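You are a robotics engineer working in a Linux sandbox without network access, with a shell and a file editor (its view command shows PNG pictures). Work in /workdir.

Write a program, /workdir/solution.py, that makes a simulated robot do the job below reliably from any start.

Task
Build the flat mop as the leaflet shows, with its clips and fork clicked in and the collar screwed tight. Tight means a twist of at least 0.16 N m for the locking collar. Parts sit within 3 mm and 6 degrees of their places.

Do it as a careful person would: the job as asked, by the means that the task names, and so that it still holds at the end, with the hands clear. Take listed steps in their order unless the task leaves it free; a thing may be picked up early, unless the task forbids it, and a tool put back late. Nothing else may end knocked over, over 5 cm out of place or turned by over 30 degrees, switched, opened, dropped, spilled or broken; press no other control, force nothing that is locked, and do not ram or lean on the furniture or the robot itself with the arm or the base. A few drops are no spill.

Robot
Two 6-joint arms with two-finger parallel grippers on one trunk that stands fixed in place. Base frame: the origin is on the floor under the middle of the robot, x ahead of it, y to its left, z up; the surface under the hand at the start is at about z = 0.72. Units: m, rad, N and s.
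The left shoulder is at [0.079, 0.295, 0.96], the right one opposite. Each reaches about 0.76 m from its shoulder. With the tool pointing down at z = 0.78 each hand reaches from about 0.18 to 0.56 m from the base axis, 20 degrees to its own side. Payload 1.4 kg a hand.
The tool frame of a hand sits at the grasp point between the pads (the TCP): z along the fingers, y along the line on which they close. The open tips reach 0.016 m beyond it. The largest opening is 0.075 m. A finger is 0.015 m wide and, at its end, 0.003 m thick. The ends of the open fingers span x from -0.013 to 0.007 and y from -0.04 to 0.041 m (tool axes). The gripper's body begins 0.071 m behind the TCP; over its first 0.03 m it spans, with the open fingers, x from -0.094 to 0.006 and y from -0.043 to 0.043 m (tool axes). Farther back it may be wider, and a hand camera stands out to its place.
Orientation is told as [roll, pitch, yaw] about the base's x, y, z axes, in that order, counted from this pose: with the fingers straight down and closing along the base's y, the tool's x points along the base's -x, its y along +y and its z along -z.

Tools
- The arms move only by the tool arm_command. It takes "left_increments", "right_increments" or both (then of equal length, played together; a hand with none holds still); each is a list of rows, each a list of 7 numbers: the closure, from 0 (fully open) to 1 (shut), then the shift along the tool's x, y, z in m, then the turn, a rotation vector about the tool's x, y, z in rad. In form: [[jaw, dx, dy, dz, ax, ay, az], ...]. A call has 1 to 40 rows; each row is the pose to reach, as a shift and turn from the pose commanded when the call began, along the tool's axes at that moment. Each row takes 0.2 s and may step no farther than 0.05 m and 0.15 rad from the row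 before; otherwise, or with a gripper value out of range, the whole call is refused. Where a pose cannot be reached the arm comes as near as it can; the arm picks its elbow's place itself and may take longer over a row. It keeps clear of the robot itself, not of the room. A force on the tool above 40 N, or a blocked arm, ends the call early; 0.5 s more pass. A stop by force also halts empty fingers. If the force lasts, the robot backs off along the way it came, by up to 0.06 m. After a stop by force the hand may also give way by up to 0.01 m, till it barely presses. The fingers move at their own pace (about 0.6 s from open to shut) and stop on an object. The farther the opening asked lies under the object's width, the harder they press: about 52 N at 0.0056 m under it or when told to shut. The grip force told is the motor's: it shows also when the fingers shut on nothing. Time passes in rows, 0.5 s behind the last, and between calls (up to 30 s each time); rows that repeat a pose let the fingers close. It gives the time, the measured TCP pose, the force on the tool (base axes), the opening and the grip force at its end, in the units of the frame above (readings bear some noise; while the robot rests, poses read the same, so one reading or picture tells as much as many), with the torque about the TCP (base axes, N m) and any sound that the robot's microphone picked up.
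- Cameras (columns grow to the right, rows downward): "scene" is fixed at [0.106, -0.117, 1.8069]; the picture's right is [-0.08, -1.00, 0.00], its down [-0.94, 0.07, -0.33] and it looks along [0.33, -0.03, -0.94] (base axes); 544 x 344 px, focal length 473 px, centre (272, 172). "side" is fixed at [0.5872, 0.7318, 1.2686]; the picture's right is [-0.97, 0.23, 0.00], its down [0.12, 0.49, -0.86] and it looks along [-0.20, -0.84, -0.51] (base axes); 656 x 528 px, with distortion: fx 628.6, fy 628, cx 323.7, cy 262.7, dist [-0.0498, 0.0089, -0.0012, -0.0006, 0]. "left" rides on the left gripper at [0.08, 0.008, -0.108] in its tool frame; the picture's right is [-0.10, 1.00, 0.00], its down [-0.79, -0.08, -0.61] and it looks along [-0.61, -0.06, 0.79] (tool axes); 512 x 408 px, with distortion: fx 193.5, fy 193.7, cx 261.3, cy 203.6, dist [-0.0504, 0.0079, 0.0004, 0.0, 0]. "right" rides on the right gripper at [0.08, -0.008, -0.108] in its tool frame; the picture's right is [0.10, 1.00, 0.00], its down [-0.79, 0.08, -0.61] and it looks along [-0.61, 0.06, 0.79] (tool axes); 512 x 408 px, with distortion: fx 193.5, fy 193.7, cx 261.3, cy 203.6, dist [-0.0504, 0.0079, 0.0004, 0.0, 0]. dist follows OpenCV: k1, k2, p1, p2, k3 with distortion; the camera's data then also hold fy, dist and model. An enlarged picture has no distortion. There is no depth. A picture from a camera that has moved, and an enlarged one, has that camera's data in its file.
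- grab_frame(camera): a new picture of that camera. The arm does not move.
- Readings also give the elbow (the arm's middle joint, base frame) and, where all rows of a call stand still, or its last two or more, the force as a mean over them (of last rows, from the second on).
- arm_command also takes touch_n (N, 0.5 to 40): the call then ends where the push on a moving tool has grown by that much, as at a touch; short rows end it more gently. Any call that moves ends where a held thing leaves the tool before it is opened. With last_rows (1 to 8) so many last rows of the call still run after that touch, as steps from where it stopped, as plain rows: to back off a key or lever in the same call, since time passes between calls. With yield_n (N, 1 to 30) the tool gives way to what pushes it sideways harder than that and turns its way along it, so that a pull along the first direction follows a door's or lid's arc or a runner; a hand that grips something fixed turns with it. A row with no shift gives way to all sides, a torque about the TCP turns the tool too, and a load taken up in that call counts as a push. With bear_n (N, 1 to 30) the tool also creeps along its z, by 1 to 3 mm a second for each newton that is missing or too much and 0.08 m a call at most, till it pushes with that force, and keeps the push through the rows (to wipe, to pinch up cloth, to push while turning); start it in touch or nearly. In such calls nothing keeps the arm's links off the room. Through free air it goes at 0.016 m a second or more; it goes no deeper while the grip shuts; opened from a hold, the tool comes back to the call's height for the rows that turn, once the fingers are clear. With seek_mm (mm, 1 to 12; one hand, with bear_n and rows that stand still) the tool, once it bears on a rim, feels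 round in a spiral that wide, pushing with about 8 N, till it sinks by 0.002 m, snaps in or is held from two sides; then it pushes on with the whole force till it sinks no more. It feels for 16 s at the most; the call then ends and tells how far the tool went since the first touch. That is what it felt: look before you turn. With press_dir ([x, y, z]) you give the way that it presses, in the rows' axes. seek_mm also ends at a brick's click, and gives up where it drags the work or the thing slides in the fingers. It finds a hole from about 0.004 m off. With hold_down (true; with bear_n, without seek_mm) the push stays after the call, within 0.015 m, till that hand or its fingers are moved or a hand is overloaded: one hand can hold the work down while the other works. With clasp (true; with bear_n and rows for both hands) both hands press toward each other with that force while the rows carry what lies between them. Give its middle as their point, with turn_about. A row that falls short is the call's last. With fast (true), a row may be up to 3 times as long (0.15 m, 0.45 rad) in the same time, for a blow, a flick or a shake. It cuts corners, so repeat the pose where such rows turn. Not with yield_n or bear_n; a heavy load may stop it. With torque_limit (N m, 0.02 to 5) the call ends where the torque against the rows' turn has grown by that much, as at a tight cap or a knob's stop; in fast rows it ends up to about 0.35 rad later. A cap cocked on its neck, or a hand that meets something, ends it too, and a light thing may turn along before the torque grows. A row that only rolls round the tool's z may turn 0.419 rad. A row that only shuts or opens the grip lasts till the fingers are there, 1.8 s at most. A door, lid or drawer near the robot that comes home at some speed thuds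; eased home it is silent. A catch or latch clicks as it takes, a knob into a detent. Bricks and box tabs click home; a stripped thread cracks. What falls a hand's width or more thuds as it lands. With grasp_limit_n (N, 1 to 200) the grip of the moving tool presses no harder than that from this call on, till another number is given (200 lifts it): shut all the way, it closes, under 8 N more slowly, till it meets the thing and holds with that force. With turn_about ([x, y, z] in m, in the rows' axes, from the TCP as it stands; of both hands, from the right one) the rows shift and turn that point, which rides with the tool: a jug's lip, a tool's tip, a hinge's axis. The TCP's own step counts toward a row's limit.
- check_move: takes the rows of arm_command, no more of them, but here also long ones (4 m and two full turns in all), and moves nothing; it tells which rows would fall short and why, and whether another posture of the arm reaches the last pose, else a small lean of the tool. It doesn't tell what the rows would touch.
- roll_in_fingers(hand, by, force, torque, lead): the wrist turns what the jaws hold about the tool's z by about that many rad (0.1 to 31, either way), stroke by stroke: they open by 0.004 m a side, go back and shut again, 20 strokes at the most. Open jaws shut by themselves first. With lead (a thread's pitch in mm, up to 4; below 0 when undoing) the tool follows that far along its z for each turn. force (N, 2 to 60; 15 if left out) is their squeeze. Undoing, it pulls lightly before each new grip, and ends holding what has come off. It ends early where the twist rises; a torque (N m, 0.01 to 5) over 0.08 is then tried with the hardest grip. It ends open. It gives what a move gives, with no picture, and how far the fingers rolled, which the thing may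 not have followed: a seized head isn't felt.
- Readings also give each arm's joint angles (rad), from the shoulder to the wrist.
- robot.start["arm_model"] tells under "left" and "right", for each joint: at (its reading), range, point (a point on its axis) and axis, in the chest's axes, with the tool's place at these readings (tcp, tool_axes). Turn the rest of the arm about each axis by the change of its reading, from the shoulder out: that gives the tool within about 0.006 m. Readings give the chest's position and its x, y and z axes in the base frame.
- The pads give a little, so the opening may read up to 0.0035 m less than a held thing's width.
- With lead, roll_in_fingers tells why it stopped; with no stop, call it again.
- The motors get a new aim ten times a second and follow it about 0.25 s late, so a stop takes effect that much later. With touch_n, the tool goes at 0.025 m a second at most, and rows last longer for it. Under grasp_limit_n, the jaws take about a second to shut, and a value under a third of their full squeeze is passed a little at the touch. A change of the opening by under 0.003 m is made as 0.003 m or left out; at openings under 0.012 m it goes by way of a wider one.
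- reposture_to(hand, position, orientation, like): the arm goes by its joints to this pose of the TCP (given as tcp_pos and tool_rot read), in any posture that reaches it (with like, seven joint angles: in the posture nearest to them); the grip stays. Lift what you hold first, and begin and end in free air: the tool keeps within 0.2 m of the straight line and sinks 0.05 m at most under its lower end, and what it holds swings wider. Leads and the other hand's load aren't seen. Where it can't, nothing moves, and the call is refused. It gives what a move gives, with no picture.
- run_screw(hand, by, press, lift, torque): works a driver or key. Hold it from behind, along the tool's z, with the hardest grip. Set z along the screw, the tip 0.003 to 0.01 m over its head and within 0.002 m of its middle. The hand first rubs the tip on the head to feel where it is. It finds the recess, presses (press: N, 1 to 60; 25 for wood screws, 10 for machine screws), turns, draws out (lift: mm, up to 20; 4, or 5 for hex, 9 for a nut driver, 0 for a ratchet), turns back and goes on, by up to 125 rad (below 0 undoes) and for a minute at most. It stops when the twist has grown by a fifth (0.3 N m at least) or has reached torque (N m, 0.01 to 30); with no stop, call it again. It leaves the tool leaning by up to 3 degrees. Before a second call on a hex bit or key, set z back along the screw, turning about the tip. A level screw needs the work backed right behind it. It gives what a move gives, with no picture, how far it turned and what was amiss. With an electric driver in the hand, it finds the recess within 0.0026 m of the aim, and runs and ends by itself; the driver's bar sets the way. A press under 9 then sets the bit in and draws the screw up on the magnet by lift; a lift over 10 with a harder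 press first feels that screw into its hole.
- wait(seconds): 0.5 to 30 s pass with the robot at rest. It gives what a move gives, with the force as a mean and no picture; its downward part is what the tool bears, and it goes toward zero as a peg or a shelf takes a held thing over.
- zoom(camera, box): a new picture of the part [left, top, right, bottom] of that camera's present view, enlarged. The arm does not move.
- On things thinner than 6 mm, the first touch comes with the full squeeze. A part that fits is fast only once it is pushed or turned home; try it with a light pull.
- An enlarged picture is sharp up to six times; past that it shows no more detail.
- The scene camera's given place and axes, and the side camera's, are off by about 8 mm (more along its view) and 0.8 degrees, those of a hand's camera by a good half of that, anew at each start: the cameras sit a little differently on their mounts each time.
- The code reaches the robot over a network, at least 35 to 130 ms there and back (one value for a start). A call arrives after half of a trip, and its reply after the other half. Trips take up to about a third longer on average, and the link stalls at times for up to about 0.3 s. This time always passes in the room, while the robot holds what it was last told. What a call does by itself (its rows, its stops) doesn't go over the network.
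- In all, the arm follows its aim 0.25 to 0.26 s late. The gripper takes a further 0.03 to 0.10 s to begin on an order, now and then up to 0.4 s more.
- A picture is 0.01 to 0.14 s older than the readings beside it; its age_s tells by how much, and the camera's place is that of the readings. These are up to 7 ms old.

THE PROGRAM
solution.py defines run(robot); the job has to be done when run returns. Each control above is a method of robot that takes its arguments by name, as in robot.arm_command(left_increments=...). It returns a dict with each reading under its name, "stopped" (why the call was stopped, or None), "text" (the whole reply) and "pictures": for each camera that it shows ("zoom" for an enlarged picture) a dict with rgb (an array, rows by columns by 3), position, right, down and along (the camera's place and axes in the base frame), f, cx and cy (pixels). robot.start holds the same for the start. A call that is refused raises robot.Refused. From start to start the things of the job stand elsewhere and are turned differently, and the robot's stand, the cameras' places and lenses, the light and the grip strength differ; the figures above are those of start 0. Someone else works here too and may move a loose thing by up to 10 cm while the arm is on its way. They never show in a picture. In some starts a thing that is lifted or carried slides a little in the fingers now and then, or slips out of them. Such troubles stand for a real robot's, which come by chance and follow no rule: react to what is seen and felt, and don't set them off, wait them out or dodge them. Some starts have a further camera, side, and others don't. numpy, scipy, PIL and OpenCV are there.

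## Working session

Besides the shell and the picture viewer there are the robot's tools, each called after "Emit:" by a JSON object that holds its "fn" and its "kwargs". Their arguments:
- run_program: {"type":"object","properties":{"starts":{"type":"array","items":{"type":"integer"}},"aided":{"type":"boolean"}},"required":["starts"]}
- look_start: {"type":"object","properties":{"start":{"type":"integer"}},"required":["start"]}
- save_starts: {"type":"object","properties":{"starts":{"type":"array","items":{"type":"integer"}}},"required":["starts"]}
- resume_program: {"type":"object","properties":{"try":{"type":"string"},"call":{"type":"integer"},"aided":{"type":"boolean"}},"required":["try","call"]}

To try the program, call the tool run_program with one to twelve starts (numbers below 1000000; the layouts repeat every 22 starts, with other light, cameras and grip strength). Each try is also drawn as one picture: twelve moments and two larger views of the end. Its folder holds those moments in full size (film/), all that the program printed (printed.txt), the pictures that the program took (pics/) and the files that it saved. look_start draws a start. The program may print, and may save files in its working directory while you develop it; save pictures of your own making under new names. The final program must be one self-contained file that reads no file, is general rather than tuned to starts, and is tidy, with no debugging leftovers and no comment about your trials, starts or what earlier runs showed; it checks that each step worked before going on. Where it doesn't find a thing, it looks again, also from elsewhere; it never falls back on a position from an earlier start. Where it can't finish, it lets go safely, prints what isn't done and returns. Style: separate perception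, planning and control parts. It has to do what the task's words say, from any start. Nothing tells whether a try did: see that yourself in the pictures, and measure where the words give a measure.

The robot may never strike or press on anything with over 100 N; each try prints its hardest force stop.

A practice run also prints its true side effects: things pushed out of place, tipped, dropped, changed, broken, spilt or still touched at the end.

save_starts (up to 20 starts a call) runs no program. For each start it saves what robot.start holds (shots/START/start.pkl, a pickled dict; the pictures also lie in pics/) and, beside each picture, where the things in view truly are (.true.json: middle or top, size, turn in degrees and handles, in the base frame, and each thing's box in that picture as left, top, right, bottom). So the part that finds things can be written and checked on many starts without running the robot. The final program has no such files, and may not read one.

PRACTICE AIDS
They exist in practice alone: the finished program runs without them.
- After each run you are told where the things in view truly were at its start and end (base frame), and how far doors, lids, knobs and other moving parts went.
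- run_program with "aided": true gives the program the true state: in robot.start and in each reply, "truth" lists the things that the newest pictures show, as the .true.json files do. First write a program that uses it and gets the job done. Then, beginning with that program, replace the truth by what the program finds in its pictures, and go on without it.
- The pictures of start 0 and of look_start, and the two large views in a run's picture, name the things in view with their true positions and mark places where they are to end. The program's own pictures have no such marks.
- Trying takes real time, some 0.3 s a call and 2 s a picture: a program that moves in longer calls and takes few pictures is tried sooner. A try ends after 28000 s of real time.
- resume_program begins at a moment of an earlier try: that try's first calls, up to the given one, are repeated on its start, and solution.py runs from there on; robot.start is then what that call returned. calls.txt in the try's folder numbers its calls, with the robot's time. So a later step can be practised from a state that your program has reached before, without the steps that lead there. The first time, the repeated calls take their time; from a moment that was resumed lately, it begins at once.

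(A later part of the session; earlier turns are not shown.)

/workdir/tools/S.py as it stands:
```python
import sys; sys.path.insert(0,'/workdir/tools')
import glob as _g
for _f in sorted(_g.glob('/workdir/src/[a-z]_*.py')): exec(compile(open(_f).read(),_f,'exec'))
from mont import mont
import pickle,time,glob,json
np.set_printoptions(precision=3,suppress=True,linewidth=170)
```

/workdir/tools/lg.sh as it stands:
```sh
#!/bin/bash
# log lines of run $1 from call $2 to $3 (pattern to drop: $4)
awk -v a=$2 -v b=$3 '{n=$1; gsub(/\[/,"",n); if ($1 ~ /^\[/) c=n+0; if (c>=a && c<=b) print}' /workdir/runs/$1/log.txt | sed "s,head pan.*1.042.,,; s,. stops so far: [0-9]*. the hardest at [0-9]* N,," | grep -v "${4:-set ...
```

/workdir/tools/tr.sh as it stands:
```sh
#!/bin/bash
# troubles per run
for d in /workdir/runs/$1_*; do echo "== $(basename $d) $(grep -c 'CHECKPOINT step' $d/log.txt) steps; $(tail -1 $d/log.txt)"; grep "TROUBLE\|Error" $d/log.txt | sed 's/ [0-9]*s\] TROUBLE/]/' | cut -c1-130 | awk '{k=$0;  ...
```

Emit:
{"fn": "run_program", "kwargs": {"starts": [76,77,78,79,80,81,82,83,84,85], "aided": true}}

```text
start 76: the program ran to its end; ended at 1584 s after 960 calls; force stops 0; side effects: none; picture: runs/063_start76/film.png
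truly, at the start (base frame, m): mop plate middle [0.434, -0.162, 0.729], turned 30.0 degrees; handle socket middle [0.457, -0.32, 0.759], turned 105.0 degrees; pivot pin middle [0.716, -0.194, 0.728], turned 158.0 degrees; handle tube middle [0.549, -0.399, 0.834], turned -110.0 degrees; cloth clip middle [0.499, 0.085, 0.73], turned -88.0 degrees; cloth clip middle [0.441, 0.045, 0.73], turned -83.0 degrees; cloth clip middle [0.621, -0.092, 0.73], turned 168.0 degrees; cloth clip middle [0.72, 0.083, 0.73], turned 35.0 degrees; swivel fork middle [0.356, 0.121, 0.736], turned 83.0 degrees; locking collar middle [0.31, -0.406, 0.733], turned 99.0 degrees; brown card box right back ear middle [0.422, 0.478, 0.721], turned to 0.0 degrees (shut 90.0, open 0.0); brown card box right lid wing middle [0.432, 0.371, 0.721], turned to 0.0 degrees (shut 90.0, open 0.0); brown card box right side middle [0.422, 0.587, 0.721], turned to 0.0 degrees (shut 90.0, open 0.0); handle stand middle [0.549, -0.399, 0.745], turned -110.0 degrees; brown card box back wall middle [0.533, 0.478, 0.721], turned to -0.0 degrees (shut 90.0, open 0.0); brown card box lid middle [0.533, 0.374, 0.721], turned to 0.0 degrees (shut 90.0, open 0.0)
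truly, at the end (base frame, m): mop plate middle [0.43, -0.164, 0.729], turned 30.0 degrees; handle socket middle [0.43, -0.164, 0.783], turned 26.0 degrees; pivot pin middle [0.439, -0.159, 0.762], turned 29.0 degrees; handle tube middle [0.43, -0.165, 0.888], turned 134.0 degrees; cloth clip middle [0.524, -0.137, 0.739], turned 111.0 degrees; cloth clip middle [0.359, -0.232, 0.739], turned 21.0 degrees; cloth clip middle [0.501, -0.097, 0.739], turned 70.0 degrees; cloth clip middle [0.336, -0.192, 0.739], turned 163.0 degrees; swivel fork middle [0.43, -0.164, 0.751], turned 28.0 degrees; locking collar middle [0.43, -0.164, 0.817], turned -113.0 degrees; brown card box right lid wing middle [0.432, 0.371, 0.721], turned to 0.0 degrees (shut 90.0, open 0.0); brown card box right back ear middle [0.422, 0.478, 0.721], turned to 0.0 degrees (shut 90.0, open 0.0); handle stand middle [0.55, -0.401, 0.745], turned -110.0 degrees; brown card box right side middle [0.422, 0.587, 0.721], turned to 0.0 degrees (shut 90.0, open 0.0); brown card box lid middle [0.533, 0.374, 0.721], turned to 0.0 degrees (shut 90.0, open 0.0); brown card box lid flap middle [0.533, 0.275, 0.721], turned to 0.0 degrees (shut 90.0, open 0.0)
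truly, parts that move: brown card box right back ear turns from 90 (shut) to 0 (open) degrees: 0 at the start, 0 to 0 on the way, 0 at the end; brown card box right lid wing turns from 90 (shut) to 0 (open) degrees: 0 at the start, 0 to 0 on the way, 0 at the end; brown card box right side turns from 90 (shut) to 0 (open) degrees: 0 at the start, 0 to 0 on the way, 0 at the end; brown card box back wall turns from 90 (shut) to 0 (open) degrees: -0 at the start, -0 to -0 on the way, -0 at the end; brown card box lid turns from 90 (shut) to 0 (open) degrees: 0 at the start, 0 to 0 on the way, 0 at the end; brown card box lid flap turns from 90 (shut) to 0 (open) degrees: 0 at the start, 0 to 0 on the way, 0 at the end; brown card box left lid wing turns from 90 (shut) to 0 (open) degrees: 0 at the start, 0 to 0 on the way, 0 at the end; brown card box left back ear turns from 90 (shut) to 0 (open) degrees: 0 at the start, 0 to 0 on the way, 0 at the end

start 77: the program ran to its end; ended at 1836 s after 1105 calls; force stops 0; side effects: none; picture: runs/063_start77/film.png
truly, at the start (base frame, m): mop plate middle [0.487, -0.126, 0.729], turned 3.0 degrees; handle socket middle [0.414, -0.275, 0.759], turned 55.0 degrees; pivot pin middle [0.487, -0.262, 0.728], turned 123.0 degrees; handle tube middle [0.532, -0.391, 0.834], turned -70.0 degrees; cloth clip middle [0.533, -0.023, 0.73], turned -131.0 degrees; cloth clip middle [0.455, 0.165, 0.73], turned -172.0 degrees; cloth clip middle [0.455, -0.004, 0.73], turned -124.0 degrees; cloth clip middle [0.71, 0.095, 0.73], turned 50.0 degrees; swivel fork middle [0.63, 0.086, 0.736], turned 49.0 degrees; locking collar middle [0.295, -0.412, 0.733], turned 42.0 degrees; handle stand middle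 [0.532, -0.391, 0.745], turned -70.0 degrees; brown card box lid flap middle [0.533, 0.275, 0.721], turned to 0.0 degrees (shut 90.0, open 0.0); brown card box right lid wing middle [0.432, 0.371, 0.721], turned to 0.0 degrees (shut 90.0, open 0.0); brown card box lid middle [0.533, 0.374, 0.721], turned to 0.0 degrees (shut 90.0, open 0.0)
truly, at the end (base frame, m): mop plate middle [0.49, -0.126, 0.729], turned 2.0 degrees; handle socket middle [0.49, -0.126, 0.783], turned -180.0 degrees; pivot pin middle [0.479, -0.126, 0.762], turned -177.0 degrees; handle tube middle [0.49, -0.126, 0.888], turned 108.0 degrees; cloth clip middle [0.586, -0.145, 0.739], turned -164.0 degrees; cloth clip middle [0.396, -0.152, 0.739], turned 158.0 degrees; cloth clip middle [0.584, -0.099, 0.739], turned -128.0 degrees; cloth clip middle [0.394, -0.106, 0.739], turned 50.0 degrees; swivel fork middle [0.49, -0.126, 0.751], turned -177.0 degrees; locking collar middle [0.49, -0.126, 0.817], turned 29.0 degrees; brown card box right lid wing middle [0.432, 0.371, 0.721], turned to 0.0 degrees (shut 90.0, open 0.0); brown card box right back ear middle [0.422, 0.478, 0.721], turned to 0.0 degrees (shut 90.0, open 0.0); handle stand middle [0.532, -0.391, 0.745], turned -70.0 degrees; brown card box right side middle [0.422, 0.587, 0.721], turned to 0.0 degrees (shut 90.0, open 0.0); brown card box lid middle [0.533, 0.374, 0.721], turned to 0.0 degrees (shut 90.0, open 0.0); brown card box lid flap middle [0.533, 0.275, 0.721], turned to 0.0 degrees (shut 90.0, open 0.0)
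truly, parts that move: brown card box lid flap turns from 90 (shut) to 0 (open) degrees: 0 at the start, 0 to 0 on the way, 0 at the end; brown card box right lid wing turns from 90 (shut) to 0 (open) degrees: 0 at the start, 0 to 0 on the way, 0 at the end; brown card box lid turns from 90 (shut) to 0 (open) degrees: 0 at the start, 0 to 0 on the way, 0 at the end; brown card box right back ear turns from 90 (shut) to 0 (open) degrees: 0 at the start, 0 to 0 on the way, 0 at the end; brown card box right side turns from 90 (shut) to 0 (open) degrees: 0 at the start, 0 to 0 on the way, 0 at the end; brown card box left lid wing turns from 90 (shut) to 0 (open) degrees: 0 at the start, 0 to 0 on the way, 0 at the end; brown card box left back ear turns from 90 (shut) to 0 (open) degrees: 0 at the start, 0 to 0 on the way, 0 at the end; brown card box back wall turns from 90 (shut) to 0 (open) degrees: -0 at the start, -0 to -0 on the way, -0 at the end

start 78: the program ran to its end; ended at 1663 s after 978 calls; force stops 0; side effects: none; picture: runs/063_start78/film.png
truly, at the start (base frame, m): mop plate middle [0.373, 0.054, 0.729], turned 75.0 degrees; handle socket middle [0.576, -0.122, 0.759], turned -88.0 degrees; pivot pin middle [0.543, -0.319, 0.728], turned -37.0 degrees; handle tube middle [0.602, -0.199, 0.834], turned -77.0 degrees; cloth clip middle [0.539, 0.019, 0.73], turned 41.0 degrees; cloth clip middle [0.524, 0.306, 0.73], turned 4.0 degrees; cloth clip middle [0.733, 0.169, 0.73], turned -70.0 degrees; cloth clip middle [0.471, 0.306, 0.73], turned 158.0 degrees; swivel fork middle [0.313, 0.282, 0.736], turned -175.0 degrees; locking collar middle [0.37, -0.148, 0.733], turned 111.0 degrees; handle stand middle [0.602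, -0.199, 0.745], turned -77.0 degrees; brown card box lid flap middle [0.583, 0.425, 0.721], turned to 0.0 degrees (shut 90.0, open 0.0); brown card box right lid wing middle [0.482, 0.521, 0.721], turned to 0.0 degrees (shut 90.0, open 0.0)
truly, at the end (base frame, m): mop plate middle [0.364, 0.06, 0.729], turned 73.0 degrees; handle socket middle [0.364, 0.06, 0.783], turned -110.0 degrees; pivot pin middle [0.367, 0.071, 0.762], turned 73.0 degrees; handle tube middle [0.364, 0.06, 0.888], turned -45.0 degrees; cloth clip middle [0.37, 0.157, 0.739], turned 51.0 degrees; cloth clip middle [0.358, -0.038, 0.739], turned 163.0 degrees; cloth clip middle [0.414, 0.144, 0.739], turned -175.0 degrees; cloth clip middle [0.314, -0.024, 0.739], turned 158.0 degrees; swivel fork middle [0.364, 0.06, 0.751], turned 73.0 degrees; locking collar middle [0.364, 0.06, 0.817], turned -40.0 degrees; brown card box right lid wing middle [0.482, 0.521, 0.721], turned to 0.0 degrees (shut 90.0, open 0.0)
truly, parts that move: brown card box lid flap turns from 90 (shut) to 0 (open) degrees: 0 at the start, 0 to 0 on the way, 0 at the end; brown card box right lid wing turns from 90 (shut) to 0 (open) degrees: 0 at the start, 0 to 0 on the way, 0 at the end; brown card box lid turns from 90 (shut) to 0 (open) degrees: 0 at the start, 0 to 0 on the way, 0 at the end; brown card box left lid wing turns from 90 (shut) to 0 (open) degrees: 0 at the start, 0 to 0 on the way, 0 at the end; brown card box right back ear turns from 90 (shut) to 0 (open) degrees: 0 at the start, 0 to 0 on the way, 0 at the end; brown card box back wall turns from 90 (shut) to 0 (open) degrees: -0 at the start, -0 to -0 on the way, -0 at the end; brown card box left back ear turns from 90 (shut) to 0 (open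) degrees: 0 at the start, 0 to 0 on the way, 0 at the end

start 79: the program ran to its end; ended at 1369 s after 841 calls; force stops 0; side effects: none; picture: runs/063_start79/film.png
truly, at the start (base frame, m): mop plate middle [0.402, -0.19, 0.729], turned -93.0 degrees; handle socket middle [0.576, -0.238, 0.759], turned 36.0 degrees; pivot pin middle [0.584, -0.079, 0.728], turned 1.0 degrees; handle tube middle [0.488, -0.466, 0.834], turned -112.0 degrees; cloth clip middle [0.488, 0.098, 0.73], turned -113.0 degrees; cloth clip middle [0.498, 0.015, 0.73], turned 145.0 degrees; cloth clip middle [0.465, 0.154, 0.73], turned -157.0 degrees; cloth clip middle [0.411, -0.009, 0.73], turned 130.0 degrees; swivel fork middle [0.291, 0.109, 0.736], turned -96.0 degrees; locking collar middle [0.46, -0.382, 0.733], turned -95.0 degrees; brown card box lid flap middle [0.533, 0.225, 0.721], turned to 0.0 degrees (shut 90.0, open 0.0); brown card box right lid wing middle [0.432, 0.321, 0.721], turned to 0.0 degrees (shut 90.0, open 0.0); brown card box lid middle [0.533, 0.324, 0.721], turned to 0.0 degrees (shut 90.0, open 0.0); brown card box right back ear middle [0.422, 0.428, 0.721], turned to 0.0 degrees (shut 90.0, open 0.0); brown card box left lid wing middle [0.634, 0.321, 0.721], turned to 0.0 degrees (shut 90.0, open 0.0); brown card box back wall middle [0.533, 0.428, 0.721], turned to -0.0 degrees (shut 90.0, open 0.0)
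truly, at the end (base frame, m): mop plate middle [0.395, -0.194, 0.729], turned -94.0 degrees; handle socket middle [0.395, -0.194, 0.783], turned 82.0 degrees; pivot pin middle [0.394, -0.205, 0.762], turned -95.0 degrees; handle tube middle [0.395, -0.194, 0.888], turned 145.0 degrees; cloth clip middle [0.379, -0.097, 0.739], turned -111.0 degrees; cloth clip middle [0.425, -0.101, 0.739], turned 144.0 degrees; cloth clip middle [0.411, -0.29, 0.739], turned -65.0 degrees; cloth clip middle [0.365, -0.287, 0.739], turned 75.0 degrees; swivel fork middle [0.395, -0.194, 0.751], turned 85.0 degrees; locking collar middle [0.395, -0.194, 0.817], turned -158.0 degrees; brown card box right back ear middle [0.422, 0.428, 0.721], turned to 0.0 degrees (shut 90.0, open 0.0); brown card box right lid wing middle [0.432, 0.321, 0.721], turned to 0.0 degrees (shut 90.0, open 0.0); brown card box right side middle [0.422, 0.537, 0.721], turned to 0.0 degrees (shut 90.0, open 0.0); handle stand middle [0.488, -0.466, 0.745], turned -112.0 degrees; brown card box lid middle [0.533, 0.324, 0.721], turned to 0.0 degrees (shut 90.0, open 0.0); brown card box back wall middle [0.533, 0.428, 0.721], turned to -0.0 degrees (shut 90.0, open 0.0)
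truly, parts that move: brown card box lid flap turns from 90 (shut) to 0 (open) degrees: 0 at the start, 0 to 0 on the way, 0 at the end; brown card box right lid wing turns from 90 (shut) to 0 (open) degrees: 0 at the start, 0 to 0 on the way, 0 at the end; brown card box lid turns from 90 (shut) to 0 (open) degrees: 0 at the start, 0 to 0 on the way, 0 at the end; brown card box right back ear turns from 90 (shut) to 0 (open) degrees: 0 at the start, 0 to 0 on the way, 0 at the end; brown card box left lid wing turns from 90 (shut) to 0 (open) degrees: 0 at the start, 0 to 0 on the way, 0 at the end; brown card box back wall turns from 90 (shut) to 0 (open) degrees: -0 at the start, -0 to -0 on the way, -0 at the end; brown card box right side turns from 90 (shut) to 0 (open) degrees: 0 at the start, 0 to 0 on the way, 0 at the end

start 80: the program ran to its end; ended at 1477 s after 905 calls; force stops 0; side effects: none; picture: runs/063_start80/film.png
truly, at the start (base frame, m): mop plate middle [0.361, -0.063, 0.729], turned 101.0 degrees; handle socket middle [0.529, -0.49, 0.759], turned -115.0 degrees; pivot pin middle [0.513, -0.134, 0.728], turned -142.0 degrees; handle tube middle [0.581, -0.301, 0.834], turned -69.0 degrees; cloth clip middle [0.527, -0.202, 0.73], turned -1.0 degrees; cloth clip middle [0.624, -0.187, 0.73], turned 148.0 degrees; cloth clip middle [0.322, 0.168, 0.73], turned -55.0 degrees; cloth clip middle [0.701, -0.078, 0.73], turned 152.0 degrees; swivel fork middle [0.628, 0.168, 0.736], turned -105.0 degrees; locking collar middle [0.314, -0.265, 0.733], turned -151.0 degrees; handle stand middle [0.581, -0.301, 0.745], turned -69.0 degrees; brown card box lid flap middle [0.533, 0.275, 0.721], turned to 0.0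 degrees (shut 90.0, open 0.0); brown card box right lid wing middle [0.432, 0.371, 0.721], turned to 0.0 degrees (shut 90.0, open 0.0)
truly, at the end (base frame, m): mop plate middle [0.362, -0.065, 0.729], turned 100.0 degrees; handle socket middle [0.362, -0.065, 0.783], turned -84.0 degrees; pivot pin middle [0.364, -0.076, 0.762], turned -81.0 degrees; handle tube middle [0.362, -0.065, 0.888], turned -165.0 degrees; cloth clip middle [0.323, 0.025, 0.739], turned -134.0 degrees; cloth clip middle [0.368, 0.032, 0.739], turned -122.0 degrees; cloth clip middle [0.401, -0.155, 0.739], turned 106.0 degrees; cloth clip middle [0.356, -0.163, 0.739], turned -128.0 degrees; swivel fork middle [0.362, -0.065, 0.751], turned 99.0 degrees; locking collar middle [0.362, -0.065, 0.817], turned -119.0 degrees; brown card box right lid wing middle [0.432, 0.371, 0.721], turned to 0.0 degrees (shut 90.0, open 0.0); brown card box right back ear middle [0.422, 0.478, 0.721], turned to 0.0 degrees (shut 90.0, open 0.0); brown card box right side middle [0.422, 0.587, 0.721], turned to 0.0 degrees (shut 90.0, open 0.0); brown card box lid middle [0.533, 0.374, 0.721], turned to 0.0 degrees (shut 90.0, open 0.0); brown card box lid flap middle [0.533, 0.275, 0.721], turned to 0.0 degrees (shut 90.0, open 0.0); brown card box back wall middle [0.533, 0.478, 0.721], turned to -0.0 degrees (shut 90.0, open 0.0)
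truly, parts that move: brown card box lid flap turns from 90 (shut) to 0 (open) degrees: 0 at the start, 0 to 0 on the way, 0 at the end; brown card box right lid wing turns from 90 (shut) to 0 (open) degrees: 0 at the start, 0 to 0 on the way, 0 at the end; brown card box right back ear turns from 90 (shut) to 0 (open) degrees: 0 at the start, 0 to 0 on the way, 0 at the end; brown card box right side turns from 90 (shut) to 0 (open) degrees: 0 at the start, 0 to 0 on the way, 0 at the end; brown card box lid turns from 90 (shut) to 0 (open) degrees: 0 at the start, 0 to 0 on the way, 0 at the end; brown card box back wall turns from 90 (shut) to 0 (open) degrees: -0 at the start, -0 to -0 on the way, -0 at the end; brown card box left lid wing turns from 90 (shut) to 0 (open) degrees: 0 at the start, 0 to 0 on the way, 0 at the end; brown card box left back ear turns from 90 (shut) to 0 (open) degrees: 0 at the start, 0 to 0 on the way, 0 at the end

start 81: the program ran to its end; ended at 1543 s after 930 calls; force stops 0; side effects: none; picture: runs/063_start81/film.png
truly, at the start (base frame, m): mop plate middle [0.336, -0.196, 0.729], turned 100.0 degrees; handle socket middle [0.271, -0.532, 0.759], turned 78.0 degrees; pivot pin middle [0.371, -0.461, 0.728], turned 5.0 degrees; handle tube middle [0.477, -0.374, 0.834], turned -86.0 degrees; cloth clip middle [0.535, -0.153, 0.73], turned -170.0 degrees; cloth clip middle [0.571, -0.287, 0.73], turned 52.0 degrees; cloth clip middle [0.496, -0.262, 0.73], turned -126.0 degrees; cloth clip middle [0.582, 0.065, 0.73], turned 173.0 degrees; swivel fork middle [0.459, -0.04, 0.736], turned -127.0 degrees; locking collar middle [0.401, -0.594, 0.733], turned -150.0 degrees; handle stand middle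 [0.477, -0.374, 0.745], turned -86.0 degrees; brown card box lid flap middle [0.533, 0.175, 0.721], turned to 0.0 degrees (shut 90.0, open 0.0); brown card box right lid wing middle [0.432, 0.271, 0.721], turned to 0.0 degrees (shut 90.0, open 0.0); brown card box lid middle [0.533, 0.274, 0.721], turned to 0.0 degrees (shut 90.0, open 0.0)
truly, at the end (base frame, m): mop plate middle [0.337, -0.198, 0.729], turned 99.0 degrees; handle socket middle [0.337, -0.198, 0.783], turned 95.0 degrees; pivot pin middle [0.335, -0.187, 0.762], turned 98.0 degrees; handle tube middle [0.337, -0.197, 0.888], turned 102.0 degrees; cloth clip middle [0.329, -0.295, 0.739], turned 23.0 degrees; cloth clip middle [0.374, -0.288, 0.739], turned 138.0 degrees; cloth clip middle [0.345, -0.1, 0.739], turned -119.0 degrees; cloth clip middle [0.3, -0.107, 0.739], turned 121.0 degrees; swivel fork middle [0.337, -0.198, 0.751], turned 98.0 degrees; locking collar middle [0.337, -0.198, 0.817], turned -172.0 degrees; brown card box right back ear middle [0.422, 0.378, 0.721], turned to 0.0 degrees (shut 90.0, open 0.0); brown card box right lid wing middle [0.432, 0.271, 0.721], turned to 0.0 degrees (shut 90.0, open 0.0); handle stand middle [0.477, -0.374, 0.745], turned -86.0 degrees; brown card box right side middle [0.422, 0.487, 0.721], turned to 0.0 degrees (shut 90.0, open 0.0); brown card box right front ear middle [0.422, 0.597, 0.721], turned to -0.0 degrees (shut 90.0, open 0.0); brown card box back wall middle [0.533, 0.378, 0.721], turned to -0.0 degrees (shut 90.0, open 0.0)
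truly, parts that move: brown card box lid flap turns from 90 (shut) to 0 (open) degrees: 0 at the start, 0 to 0 on the way, 0 at the end; brown card box right lid wing turns from 90 (shut) to 0 (open) degrees: 0 at the start, 0 to 0 on the way, 0 at the end; brown card box lid turns from 90 (shut) to 0 (open) degrees: 0 at the start, 0 to 0 on the way, 0 at the end; brown card box right back ear turns from 90 (shut) to 0 (open) degrees: 0 at the start, 0 to 0 on the way, 0 at the end; brown card box right side turns from 90 (shut) to 0 (open) degrees: 0 at the start, 0 to 0 on the way, 0 at the end; brown card box back wall turns from 90 (shut) to 0 (open) degrees: -0 at the start, -0 to -0 on the way, -0 at the end; brown card box right front ear turns from 90 (shut) to 0 (open) degrees: -0 at the start, -0 to -0 on the way, -0 at the end; brown card box left lid wing turns from 90 (shut) to 0 (open) degrees: 0 at the start, 0 to 0 on the way, 0 at the end

start 82: the program ran to its end; ended at 1293 s after 814 calls; force stops 0; side effects: none; picture: runs/063_start82/film.png
truly, at the start (base frame, m): mop plate middle [0.458, -0.11, 0.729], turned -90.0 degrees; handle socket middle [0.449, -0.364, 0.759], turned 6.0 degrees; pivot pin middle [0.582, 0.001, 0.728], turned -64.0 degrees; handle tube middle [0.536, -0.329, 0.834], turned -80.0 degrees; cloth clip middle [0.365, 0.102, 0.73], turned 53.0 degrees; cloth clip middle [0.417, 0.19, 0.73], turned 40.0 degrees; cloth clip middle [0.505, 0.125, 0.73], turned -10.0 degrees; cloth clip middle [0.634, -0.078, 0.73], turned -130.0 degrees; swivel fork middle [0.354, -0.129, 0.736], turned -28.0 degrees; locking collar middle [0.679, -0.343, 0.733], turned -31.0 degrees; handle stand middle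 [0.536, -0.329, 0.745], turned -80.0 degrees; brown card box right lid wing middle [0.432, 0.371, 0.721], turned to 0.0 degrees (shut 90.0, open 0.0); brown card box lid flap middle [0.533, 0.275, 0.721], turned to 0.0 degrees (shut 90.0, open 0.0); brown card box lid middle [0.533, 0.374, 0.721], turned to 0.0 degrees (shut 90.0, open 0.0)
truly, at the end (base frame, m): mop plate middle [0.46, -0.108, 0.729], turned -90.0 degrees; handle socket middle [0.46, -0.109, 0.783], turned 88.0 degrees; pivot pin middle [0.46, -0.097, 0.762], turned 90.0 degrees; handle tube middle [0.46, -0.108, 0.888], turned -49.0 degrees; cloth clip middle [0.438, -0.013, 0.739], turned 111.0 degrees; cloth clip middle [0.437, -0.203, 0.739], turned 54.0 degrees; cloth clip middle [0.484, -0.014, 0.739], turned -42.0 degrees; cloth clip middle [0.483, -0.204, 0.739], turned -96.0 degrees; swivel fork middle [0.46, -0.108, 0.751], turned -90.0 degrees; locking collar middle [0.46, -0.109, 0.817], turned -88.0 degrees; brown card box right lid wing middle [0.432, 0.371, 0.721], turned to 0.0 degrees (shut 90.0, open 0.0); brown card box right back ear middle [0.422, 0.478, 0.721], turned to 0.0 degrees (shut 90.0, open 0.0); handle stand middle [0.536, -0.329, 0.745], turned -80.0 degrees; brown card box right side middle [0.422, 0.587, 0.721], turned to 0.0 degrees (shut 90.0, open 0.0); brown card box lid middle [0.533, 0.374, 0.721], turned to 0.0 degrees (shut 90.0, open 0.0); brown card box lid flap middle [0.533, 0.275, 0.721], turned to 0.0 degrees (shut 90.0, open 0.0)
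truly, parts that move: brown card box right lid wing turns from 90 (shut) to 0 (open) degrees: 0 at the start, 0 to 0 on the way, 0 at the end; brown card box lid flap turns from 90 (shut) to 0 (open) degrees: 0 at the start, 0 to 0 on the way, 0 at the end; brown card box lid turns from 90 (shut) to 0 (open) degrees: 0 at the start, 0 to 0 on the way, 0 at the end; brown card box right back ear turns from 90 (shut) to 0 (open) degrees: 0 at the start, 0 to 0 on the way, 0 at the end; brown card box right side turns from 90 (shut) to 0 (open) degrees: 0 at the start, 0 to 0 on the way, 0 at the end; brown card box left lid wing turns from 90 (shut) to 0 (open) degrees: 0 at the start, 0 to 0 on the way, 0 at the end; brown card box back wall turns from 90 (shut) to 0 (open) degrees: -0 at the start, -0 to -0 on the way, -0 at the end

start 83: the program ran to its end; ended at 1548 s after 927 calls; force stops 0; side effects: none; picture: runs/063_start83/film.png
truly, at the start (base frame, m): mop plate middle [0.355, -0.061, 0.729], turned -108.0 degrees; handle socket middle [0.562, -0.376, 0.759], turned 77.0 degrees; pivot pin middle [0.651, 0.089, 0.728], turned -133.0 degrees; handle tube middle [0.604, -0.179, 0.834], turned -54.0 degrees; cloth clip middle [0.515, 0.02, 0.73], turned 121.0 degrees; cloth clip middle [0.376, 0.167, 0.73], turned 158.0 degrees; cloth clip middle [0.655, 0.177, 0.73], turned 112.0 degrees; cloth clip middle [0.514, 0.22, 0.73], turned 83.0 degrees; swivel fork middle [0.446, 0.163, 0.736], turned -55.0 degrees; locking collar middle [0.333, -0.279, 0.733], turned -98.0 degrees; brown card box lid flap middle [0.533, 0.375, 0.721], turned to 0.0 degrees (shut 90.0, open 0.0); brown card box right lid wing middle [0.432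, 0.471, 0.721], turned to 0.0 degrees (shut 90.0, open 0.0); handle stand middle [0.604, -0.179, 0.745], turned -54.0 degrees
truly, at the end (base frame, m): mop plate middle [0.353, -0.066, 0.729], turned -108.0 degrees; handle socket middle [0.352, -0.066, 0.783], turned 69.0 degrees; pivot pin middle [0.356, -0.056, 0.762], turned 72.0 degrees; handle tube middle [0.353, -0.066, 0.888], turned -26.0 degrees; cloth clip middle [0.361, 0.031, 0.739], turned -81.0 degrees; cloth clip middle [0.344, -0.164, 0.739], turned -163.0 degrees; cloth clip middle [0.404, 0.017, 0.739], turned 5.0 degrees; cloth clip middle [0.301, -0.149, 0.739], turned -157.0 degrees; swivel fork middle [0.353, -0.066, 0.751], turned 71.0 degrees; locking collar middle [0.352, -0.066, 0.817], turned -146.0 degrees; brown card box right lid wing middle [0.432, 0.471, 0.721], turned to 0.0 degrees (shut 90.0, open 0.0); brown card box right back ear middle [0.422, 0.578, 0.721], turned to 0.0 degrees (shut 90.0, open 0.0); brown card box lid flap middle [0.533, 0.375, 0.721], turned to 0.0 degrees (shut 90.0, open 0.0); brown card box lid middle [0.533, 0.474, 0.721], turned to 0.0 degrees (shut 90.0, open 0.0)
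truly, parts that move: brown card box lid flap turns from 90 (shut) to 0 (open) degrees: 0 at the start, 0 to 0 on the way, 0 at the end; brown card box right lid wing turns from 90 (shut) to 0 (open) degrees: 0 at the start, 0 to 0 on the way, 0 at the end; brown card box right back ear turns from 90 (shut) to 0 (open) degrees: 0 at the start, 0 to 0 on the way, 0 at the end; brown card box lid turns from 90 (shut) to 0 (open) degrees: 0 at the start, 0 to 0 on the way, 0 at the end; brown card box left lid wing turns from 90 (shut) to 0 (open) degrees: 0 at the start, 0 to 0 on the way, 0 at the end; brown card box back wall turns from 90 (shut) to 0 (open) degrees: -0 at the start, -0 to -0 on the way, -0 at the end; brown card box left back ear turns from 90 (shut) to 0 (open) degrees: 0 at the start, 0 to 0 on the way, 0 at the end

start 84: the program ran to its end; ended at 1498 s after 902 calls; force stops 0; side effects: none; picture: runs/063_start84/film.png
truly, at the start (base frame, m): mop plate middle [0.385, -0.1, 0.729], turned -82.0 degrees; handle socket middle [0.444, 0.133, 0.759], turned 97.0 degrees; pivot pin middle [0.337, 0.261, 0.728], turned -135.0 degrees; handle tube middle [0.523, -0.194, 0.834], turned -111.0 degrees; cloth clip middle [0.641, 0.208, 0.73], turned 152.0 degrees; cloth clip middle [0.56, 0.081, 0.73], turned -29.0 degrees; cloth clip middle [0.536, 0.243, 0.73], turned -160.0 degrees; cloth clip middle [0.37, 0.42, 0.73], turned -66.0 degrees; swivel fork middle [0.341, 0.116, 0.736], turned 115.0 degrees; locking collar middle [0.626, -0.009, 0.733], turned 86.0 degrees; handle stand middle [0.523, -0.194, 0.745], turned -111.0 degrees; brown card box lid flap middle [0.533, 0.475, 0.721], turned to 0.0 degrees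 (shut 90.0, open 0.0); brown card box right lid wing middle [0.432, 0.571, 0.721], turned to 0.0 degrees (shut 90.0, open 0.0)
truly, at the end (base frame, m): mop plate middle [0.386, -0.105, 0.729], turned -83.0 degrees; handle socket middle [0.386, -0.105, 0.783], turned 94.0 degrees; pivot pin middle [0.384, -0.093, 0.762], turned 97.0 degrees; handle tube middle [0.386, -0.104, 0.888], turned -95.0 degrees; cloth clip middle [0.351, -0.013, 0.739], turned 100.0 degrees; cloth clip middle [0.375, -0.202, 0.739], turned -18.0 degrees; cloth clip middle [0.396, -0.007, 0.739], turned 160.0 degrees; cloth clip middle [0.421, -0.196, 0.739], turned 161.0 degrees; swivel fork middle [0.386, -0.105, 0.751], turned 97.0 degrees; locking collar middle [0.386, -0.105, 0.817], turned 34.0 degrees; brown card box right lid wing middle [0.432, 0.571, 0.721], turned to 0.0 degrees (shut 90.0, open 0.0); handle stand middle [0.522, -0.193, 0.745], turned -111.0 degrees; brown card box lid flap middle [0.533, 0.475, 0.721], turned to 0.0 degrees (shut 90.0, open 0.0)
truly, parts that move: brown card box lid flap turns from 90 (shut) to 0 (open) degrees: 0 at the start, 0 to 0 on the way, 0 at the end; brown card box right lid wing turns from 90 (shut) to 0 (open) degrees: 0 at the start, 0 to 0 on the way, 0 at the end; brown card box lid turns from 90 (shut) to 0 (open) degrees: 0 at the start, 0 to 0 on the way, 0 at the end; brown card box left lid wing turns from 90 (shut) to 0 (open) degrees: 0 at the start, 0 to 0 on the way, 0 at the end; brown card box back wall turns from 90 (shut) to 0 (open) degrees: -0 at the start, -0 to -0 on the way, -0 at the end; brown card box right back ear turns from 90 (shut) to 0 (open) degrees: 0 at the start, 0 to 0 on the way, 0 at the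 end

start 85: the program ran to its end; ended at 1490 s after 916 calls; force stops 0; side effects: none; picture: runs/063_start85/film.png
truly, at the start (base frame, m): mop plate middle [0.382, -0.069, 0.729], turned 158.0 degrees; handle socket middle [0.653, -0.023, 0.759], turned -83.0 degrees; pivot pin middle [0.594, -0.396, 0.728], turned 161.0 degrees; handle tube middle [0.545, -0.261, 0.834], turned -61.0 degrees; cloth clip middle [0.344, 0.193, 0.73], turned 14.0 degrees; cloth clip middle [0.688, 0.231, 0.73], turned -14.0 degrees; cloth clip middle [0.588, -0.158, 0.73], turned 56.0 degrees; cloth clip middle [0.46, 0.163, 0.73], turned 111.0 degrees; swivel fork middle [0.548, 0.07, 0.736], turned 178.0 degrees; locking collar middle [0.5, -0.381, 0.733], turned -7.0 degrees; brown card box right back ear middle [0.472, 0.528, 0.721], turned to 0.0 degrees (shut 90.0, open 0.0); brown card box right lid wing middle [0.482, 0.421, 0.721], turned to 0.0 degrees (shut 90.0, open 0.0); brown card box right side middle [0.472, 0.637, 0.721], turned to 0.0 degrees (shut 90.0, open 0.0); brown card box back wall middle [0.583, 0.528, 0.721], turned to -0.0 degrees (shut 90.0, open 0.0); brown card box lid middle [0.583, 0.424, 0.721], turned to 0.0 degrees (shut 90.0, open 0.0); brown card box middle [0.583, 0.636, 0.721], turned 180.0 degrees
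truly, at the end (base frame, m): mop plate middle [0.381, -0.068, 0.729], turned 157.0 degrees; handle socket middle [0.381, -0.068, 0.783], turned -26.0 degrees; pivot pin middle [0.391, -0.073, 0.762], turned -23.0 degrees; handle tube middle [0.381, -0.068, 0.888], turned 177.0 degrees; cloth clip middle [0.303, -0.01, 0.739], turned 101.0 degrees; cloth clip middle [0.478, -0.085, 0.739], turned 102.0 degrees; cloth clip middle [0.46, -0.127, 0.739], turned -56.0 degrees; cloth clip middle [0.285, -0.052, 0.739], turned 135.0 degrees; swivel fork middle [0.381, -0.068, 0.751], turned -23.0 degrees; locking collar middle [0.381, -0.068, 0.817], turned 92.0 degrees; brown card box right lid wing middle [0.482, 0.421, 0.721], turned to 0.0 degrees (shut 90.0, open 0.0); brown card box right back ear middle [0.472, 0.528, 0.721], turned to 0.0 degrees (shut 90.0, open 0.0); handle stand middle [0.545, -0.261, 0.745], turned -61.0 degrees
truly, parts that move: brown card box right back ear turns from 90 (shut) to 0 (open) degrees: 0 at the start, 0 to 0 on the way, 0 at the end; brown card box right lid wing turns from 90 (shut) to 0 (open) degrees: 0 at the start, 0 to 0 on the way, 0 at the end; brown card box right side turns from 90 (shut) to 0 (open) degrees: 0 at the start, 0 to 0 on the way, 0 at the end; brown card box back wall turns from 90 (shut) to 0 (open) degrees: -0 at the start, -0 to -0 on the way, -0 at the end; brown card box lid turns from 90 (shut) to 0 (open) degrees: 0 at the start, 0 to 0 on the way, 0 at the end; brown card box lid flap turns from 90 (shut) to 0 (open) degrees: 0 at the start, 0 to 0 on the way, 0 at the end; brown card box left lid wing turns from 90 (shut) to 0 (open) degrees: 0 at the start, 0 to 0 on the way, 0 at the end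; brown card box left back ear turns from 90 (shut) to 0 (open) degrees: 0 at the start, 0 to 0 on the way, 0 at the end
```

```bash
cd /workdir; tools/tr.sh 063; grep -h "VERDICT" runs/063*/log.txt | sed 's/| cl[^|]*//g' | cut -c1-220; grep -h "taken a twist" runs/063*/log.txt
```

```text
== 063_start76 9 steps; [959 112s] END

== 063_start77 9 steps; [1104 100s] END

== 063_start78 9 steps; [977 114s] END

== 063_start79 9 steps; [840 104s] END

== 063_start80 9 steps; [904 91s] END

== 063_start81 10 steps; [929 128s] END
[415] the collar is not where it was 
== 063_start82 9 steps; [813 83s] END

== 063_start83 10 steps; [926 115s] END
[226] the fork is not where it was 
== 063_start84 9 steps; [901 99s] END

== 063_start85 10 steps; [915 112s] END
[69] the fingers missed the clip 
[959 112s] VERDICT so [ 0  0 54] y-4 t0 | pi [10  0 33] y-1 t3 | tu [ -1  -1 159] y0 t0 | fo [ 0  0 22] y-2 t0 | co [ 0  0 88] y0 t0 latched True
[1104 100s] VERDICT so [ 0  0 54] y-2 t0 | pi [-11   0  33] y0 t2 | tu [  0   0 159] y0 t0 | fo [ 0  0 22] y0 t0 | co [ 0  0 88] y0 t0 latched True
[977 114s] VERDICT so [ 0  0 54] y-2 t0 | pi [11  0 33] y0 t2 | tu [  0   0 159] y0 t0 | fo [ 0  0 22] y0 t0 | co [ 0  0 88] y0 t0 latched True
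[840 104s] VERDICT so [ 0  0 54] y-4 t0 | pi [11  0 33] y-1 t3 | tu [  0   0 159] y0 t0 | fo [ 0  0 22] y0 t0 | co [ 0  0 88] y0 t0 latched True
[904 91s] VERDICT so [ 0  0 54] y-4 t0 | pi [-11   0  33] y-1 t2 | tu [  0   0 159] y0 t0 | fo [ 0  0 22] y-1 t0 | co [ 0  0 88] y0 t0 latched True
[929 128s] VERDICT so [ 0  0 54] y-4 t0 | pi [11  0 33] y-1 t3 | tu [  1   0 159] y0 t0 | fo [ 0  0 22] y-1 t0 | co [ 0  0 88] y0 t0 latched True
[813 83s] VERDICT so [ 1  0 54] y-1 t0 | pi [-11   0  33] y0 t3 | tu [  0   0 159] y0 t0 | fo [ 0  0 22] y0 t0 | co [ 1  0 88] y0 t0 latched True
[926 115s] VERDICT so [ 0 -1 54] y-3 t0 | pi [-10   0  33] y0 t4 | tu [  0   0 159] y0 t0 | fo [ 0  0 22] y0 t0 | co [ 0 -1 88] y0 t0 latched True
[901 99s] VERDICT so [ 0  0 54] y-3 t0 | pi [-12  -1  33] y0 t3 | tu [ -1   0 159] y0 t0 | fo [ 0  0 22] y0 t0 | co [ 0  0 88] y0 t0 latched True
[915 112s] VERDICT so [ 0  0 54] y-2 t0 | pi [-11   1  33] y0 t3 | tu [  0   0 159] y0 t0 | fo [ 0  0 22] y0 t0 | co [ 0  0 88] y0 t0 latched True
[907 104s] PRINT The collar has taken a twist of 0.24 N m.
[1045 92s] PRINT The collar has taken a twist of 0.23 N m.
[946 109s] PRINT The collar has taken a twist of 0.24 N m.
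[789 97s] PRINT The collar has taken a twist of 0.23 N m.
[847 84s] PRINT The collar has taken a twist of 0.23 N m.
[875 116s] PRINT The collar has taken a twist of 0.23 N m.
[776 76s] PRINT The collar has taken a twist of 0.24 N m.
[867 105s] PRINT The collar has taken a twist of 0.23 N m.
[870 94s] PRINT The collar has taken a twist of 0.23 N m.
[862 105s] PRINT The collar has taken a twist of 0.23 N m.
```

```bash
cd /workdir; tools/lg.sh 063_start83 205 228 "settle\|CHECKPOINT\|PRINT\|lead\|fused" | head -40; echo; tools/lg.sh 062_start71 228 250 "settle\|CHECKPOINT\|PRINT\|lead\|fused"; echo; tools/lg.sh 063_start81 408 416 "settle\|CHECKPOINT\|PRINT\|lead\|fused"; grep "found collar" runs/063_start81/log.txt; ls runs/062_start71/ | grep -i "fit_02[45]"
```

```text
[205] plate 0.89 0.96 n135 err [6.1 2.2 0.4] true [0.354, -0.062, 0.729] yaw -108.0 tilt 0 yaw 72.8
[206] SEATED clip [-0.41 0.21 1.89 -0.31 -0.32 -0.] 0.961 err [7. 1.9 -0.5] true [0.347, -0.159, 0.74] yaw -162.0 tilt 1
[208] cmd right 1 {} F [0. -0.3 0.1] T [0.02 -0.02 0.] w 0.0 | 
[211] plate 0.89 0.97 n257 err [3.4 0.7 -1.1] true [0.354, -0.062, 0.729] yaw -108.0 tilt 0 yaw 72.6
[214] cmd right 1 {} F [-1.8 -0.8 5.6] T [-0.11 0.03 0.05] w 0.0 | 
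[215] PRESS 8 [350.02 -158.87 748.53] [-0.8 -0. -8.] False
[216] cmd right 5 {} F [0. -0.4 15.8] T [0. -0.06 -0.02] w 0.0 | heard: snap
[216] PRESS 16 [349.09 -159.92 746.71] [-0. 0.4 -15.8] True
[218] cmd right 1 {} F [0.6 0. 2.3] T [-0.02 0.01 0.01] w 0.0 | 
[220] plate 0.89 0.98 n251 err [3.8 1.4 -1.] true [0.354, -0.062, 0.729] yaw -108.0 tilt 0 yaw 72.6
[221] SEATED clip [0.14 0.09 0.6 -0.5 0.38 0.08] 0.848 err [3.4 0.8 -2.1] true [0.348, -0.159, 0.74] yaw -162.0 tilt 0
[221] plan r52,r-37 at [0.44 0.16 0.74] spare 94
[222] cmd right 1 {} F [1. -0.4 -1.2] T [0. 0.01 0.01] w 62.5 | 
[226] thing 0.22 0.11 n180 fork err [11.1 -36.1 2.3] true [0.447, 0.216, 0.736] yaw -56.0 tilt 90 yaw -58.9
[226] TROUBLE the fork is not where it was 

[228] thing 0.97 0.89 n119 fork err [0.8 0.1 -0.2] true [0.367, 0.061, 0.736] yaw 71.0 tilt 90 yaw 70.3
[231] pick miss [1.46 -1.03 0.65]
[232] pick miss [0.15 -0.47 -0.51]
[233] pick miss [0.24 -0.54 -0.23]
[234] cmd left 1 {} F [-1.2 0.8 1.] T [-0.05 -0.02 -0.01] w 42.7 | 
[236] slid? 0.894 0.929 [-0.51 0.07 -0.6] 0.886
[236] load 0.95 0.90 n111 [-0.47 0.12 -0.69 0.08 0.55 0.43] err [1.6 1. -0.1] true [0.363, 0.062, 0.759] yaw 70.0 tilt 92
[236] plan l0,l-37,l52 cost 5.700 at [0.42 0.1 0.75] spare 123
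[238] slid? 0.185 0.295 [-3.76 0.39 9.25] 1.229
[238] slid? 0.185 0.339 [-1.77 0.28 8.38] -9.558
[238] load 0.36 0.70 n116 [-3.76 0.39 9.25 0.46 1.23 -1.32] err [3.1 2.2 9.9] true [0.422, 0.099, 0.743] yaw -27.0 tilt 4
[241] down [1.27 0.29 13.5] [1.5 -1. -11.8]
[243] cmd left 1 {} F [-1.6 1.4 2.5] T [0.07 0.02 -0.01] w 59.4 | 
[245] thing 0.55 0.77 n137 fork err [-3.6 -8.6 -3.1] true [0.425, 0.103, 0.742] yaw -29.0 tilt 0 yaw -28.8
[245] plan l-38,l52 cost 3.231 at [0.42 0.08 0.75] spare 72
[246] cmd left 1 {} F [0.3 -0.9 -1.] T [0.01 -0.01 0.] w 63.4 | 
[249] thing 0.45 0.56 n142 fork err [3.7 3.8 -9.7] true [0.425, 0.103, 0.742] yaw -29.0 tilt 0 yaw 152.5
[249] TROUBLE the fork is not where it was 

[408] cmd right 1 {} F [-0.1 0.5 1.3] T [-0.01 0.01 -0.02] w 37.7 | 
[410] plate 0.68 0.92 n159 err [-0.1 -2.3 0.7] true [0.336, -0.199, 0.729] yaw 100.0 tilt 0 yaw -80.2
[411] SEATED tube [0.19 0.13 0.31 -0.28 0.13 -0.] 0.928 err [-1. -2.3 -0.2] true [0.337, -0.199, 0.888] yaw 101.0 tilt 0
[411] plan r1,r0,r-48,r-48 at [0.4 -0.59 0.74] spare 59
[412] cmd right 1 {} F [0. 1. -1.6] T [0.01 0.04 0.] w 58.8 | 
[415] thing 0.01 0.00 n149 collar err [-72.2 60.9 0.9] true [0.466, -0.642, 0.733] yaw -150.0 tilt 0 yaw -5.3
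[415] TROUBLE the collar is not where it was 
[72 18s]   found collar 0.735 [ 0.4  -0.59  0.73] err [ 0.7 -0.8  0.9] true [0.401, -0.594, 0.733] yaw -150.0 tilt 0
[428 76s]   found collar 0.762 [ 0.47 -0.64  0.73] err [1.3 0.3 0.9] true [0.466, -0.642, 0.733] yaw -150.0 tilt 0
fit_024_plate.jpg
```

```bash
cd /workdir; ls runs/062_start71/ | grep "fit_2[34]"; ls runs/062_start71/rec | grep "2[34][0-9]"; cat tools/D.py | head -60
```

```text
fit_236_load.jpg
fit_238_load.jpg
fit_245_thing.jpg
fit_249_thing.jpg
236_load.pkl
238_load.pkl
245_thing.pkl
249_thing.pkl
from S import *
import os
def load(run): return pickle.load(open(run+'/log.pkl','rb'))
RUNS=sorted(glob.glob('/workdir/runs/009_*')+glob.glob('/workdir/runs/010_*'))
G=lambda a,g=0.65:((np.asarray(a)/255.)**g*255).astype(np.uint8)
KN={'mop plate':PLATE,'cloth clip':CLIP,'swivel fork':FORK,'handle socket':SOCKET,'pivot pin':PIN,'handle tube':TUBE,'locking collar':COLLAR,'handle stand':STAND}
BY={k.name:k for k in KN.values()}
def campose(c): return pose(Rotation.from_matrix(np.c_[c['right'],c['down'],c['along']]).as_matrix(),c['position'])
def tpose(t):
    k=KN[t['name']]; R=rot(Z*t['yaw']*DEG)@(rot(X*np.pi/2) if t['tilt']>45 else np.eye(3)); return pose(R,t['centre']-R@k.middle)
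def things(log): return [(KN[t['name']],tpose(t)) for l in log if l['tag']=='things' for t in l['things'] if t['name'] in KN]
def tchroma(log,cam):
    c=[l for l in log if l['tag']=='wide' and l['cam']==cam][0]['pic']; v=View(c['rgb'],campose(c),c['f'],(c['cx']-.5,c['cy']-.5),(0,0))
    uv=v.project(disc(0.2,0.01)+[0.45,-0.1,0.72]); uv=uv[v.shows(uv)]; a,b=chroma(sample(v.image,uv)); return np.median(a),np.median(b)
def mkview(log,l,cam=None):
    c=l['pic']; h=l['cam']; bl=[s.moved(l['read'][h]) for s in finger_solids(l['width'][h])] if h in HANDS else []
    v=View(c['rgb'],campose(c),c['f'],(c['cx']-.5,c['cy']-.5),tchroma(log,h),bl); v.rgb=c['rgb']
    if cam is not None:
        D=cam@inv(v.camera); v.camera=cam; v.blockers=[s.moved(D) for s in v.blockers]
    return v
def overlay(v,shape,T,txt='',blockers=(),im=None,g=0.65):
    im=G(np.clip(v.image,0,255),g).copy() if im is None else im; e=visible_edges(shape,T,v,blockers)
    for p,w in zip(e.uv,e.weight): cv2.circle(im,(int(round(p[0])),int(round(p[1]))),1,(0,255,0) if w==1 else (255,0,255),-1)
    cv2.putText(im,txt,(4,24),0,0.8,(255,255,0),2); return im
def calibrated(r,log):
    pl=pickle.load(open('/tmp/plates.pkl','rb')); c=Calibration(); P=[T for k,T in things(log) if k is PLATE][0]; c.state[-3:]=P[0,3],P[1,3],heading(P[:3,0]); c.spread[-3:,-3:]=np.diag([4e-4,4e-4,.006])**2
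    for i,l in enumerate(log):
        if l['tag']=='plate':
            h=l['cam']; rd=l['read'][h]; c.update(h,rd,Fit(c.tool(h,rd)@inv(rd)@pl[r,i][0],pl[r,i][1],1,1,99))
    return c
def calview(log,l,c):
    h=l['cam']; return mkview(log,l,c.tool(h,l['read'][h])@inv(l['read'][h])@campose(l['pic'])) if h in HANDS else mkview(log,l)
def _rich(x):
    if isinstance(x,dict) and '_view' in x:
        rgb=cv2.imdecode(x['_view'],1); v=View(rgb,x['camera'],x['f'],x['centre'],x['chroma'],_rich(x['blockers'])); v.rgb=rgb; return v
    if isinstance(x,dict) and '_solid' in x: return Solid(x['_solid'].astype(float),x['planes'].astype(float))
    if isinstance(x,list): return [_rich(y) for y in x]
    return x
class Rec:
    def __init__(s,f):
        s.__dict__.update({k:_rich(v) for k,v in pickle.load(open(f,'rb')).items()}); s.file=f
        if isinstance(getattr(s,'kind',0),str): s.kind=BY[s.kind]
def recs(pat,kind=None):
    out=[]
    for f in sorted(glob.glob('/workdir/runs/'+pat)):
        if kind is None or pickle.load(open(f,'rb')).get('kind')==kind: out.append(Rec(f))
    return out
def big(v,shape,T,scale=2,g=0.55,txt=''):
    im=cv2.resize(G(v.rgb,g),None,fx=scale,fy=scale,interpolation=cv2.INTER_CUBIC); e=visible_edges(shape,T,v)
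    for p,w in zip((e.uv+.5)*scale-.5,e.weight): cv2.circle(im,(int(round(p[0])),int(round(p[1]))),1,(0,255,0) if w==1 else (0,0,255),-1)
    uv=v.project(apply(T,shape.corners))*scale; lo=np.maximum(uv.min(0)-25,0).astype(int); hi=(uv.max(0)+25).astype(int)
    im=im[lo[1]:hi[1],lo[0]:hi[0]].copy(); cv2.putText(im,txt,(4,18),0,0.55,(255,255,0),2); return im
def sheet(ims,cols,path='/workdir/view/a.png'):
    h=max(i.shape[0] for i in ims); w=max(i.shape[1] for i in ims); rows=-(-len(ims)//cols); S=np.zeros((h*rows,w*cols,3),np.uint8)
    for k,i in enumerate(ims): S[k//cols*h:k//cols*h+i.shape[0],k%cols*w:k%cols*w+i.shape[1]]=i
    cv2.imwrite(path,S[...,::-1])
_KINDS=[PLATE,LEAFLET,STAND,CLIP,FORK,SOCKET,PIN,TUBE,COLLAR]
def ckworld(path):
    import gzip; d=pickle.load(gzip.open('/workdir/runs/'+path)); c=Calibration(); w=World(c); c.state,c.spread=d['state'],d['spread']
    th=lambda t:t and Thing(_KINDS[t[0]],t[1],t[2]); seats=[s for st in STEPS for s in st.seats]
```

```bash
cd /workdir; python - <<'EOF'
import cv2,numpy as np
ims=[cv2.imread(f'runs/062_start71/fit_{n}.jpg') for n in ('236_load','238_load','245_thing','249_thing')]
ims=[cv2.resize(i,(512,408)) for i in ims]
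cv2.imwrite('view/a.png',np.vstack([np.hstack(ims[:2]),np.hstack(ims[2:])]))
EOF
```

```text
(no output)
```

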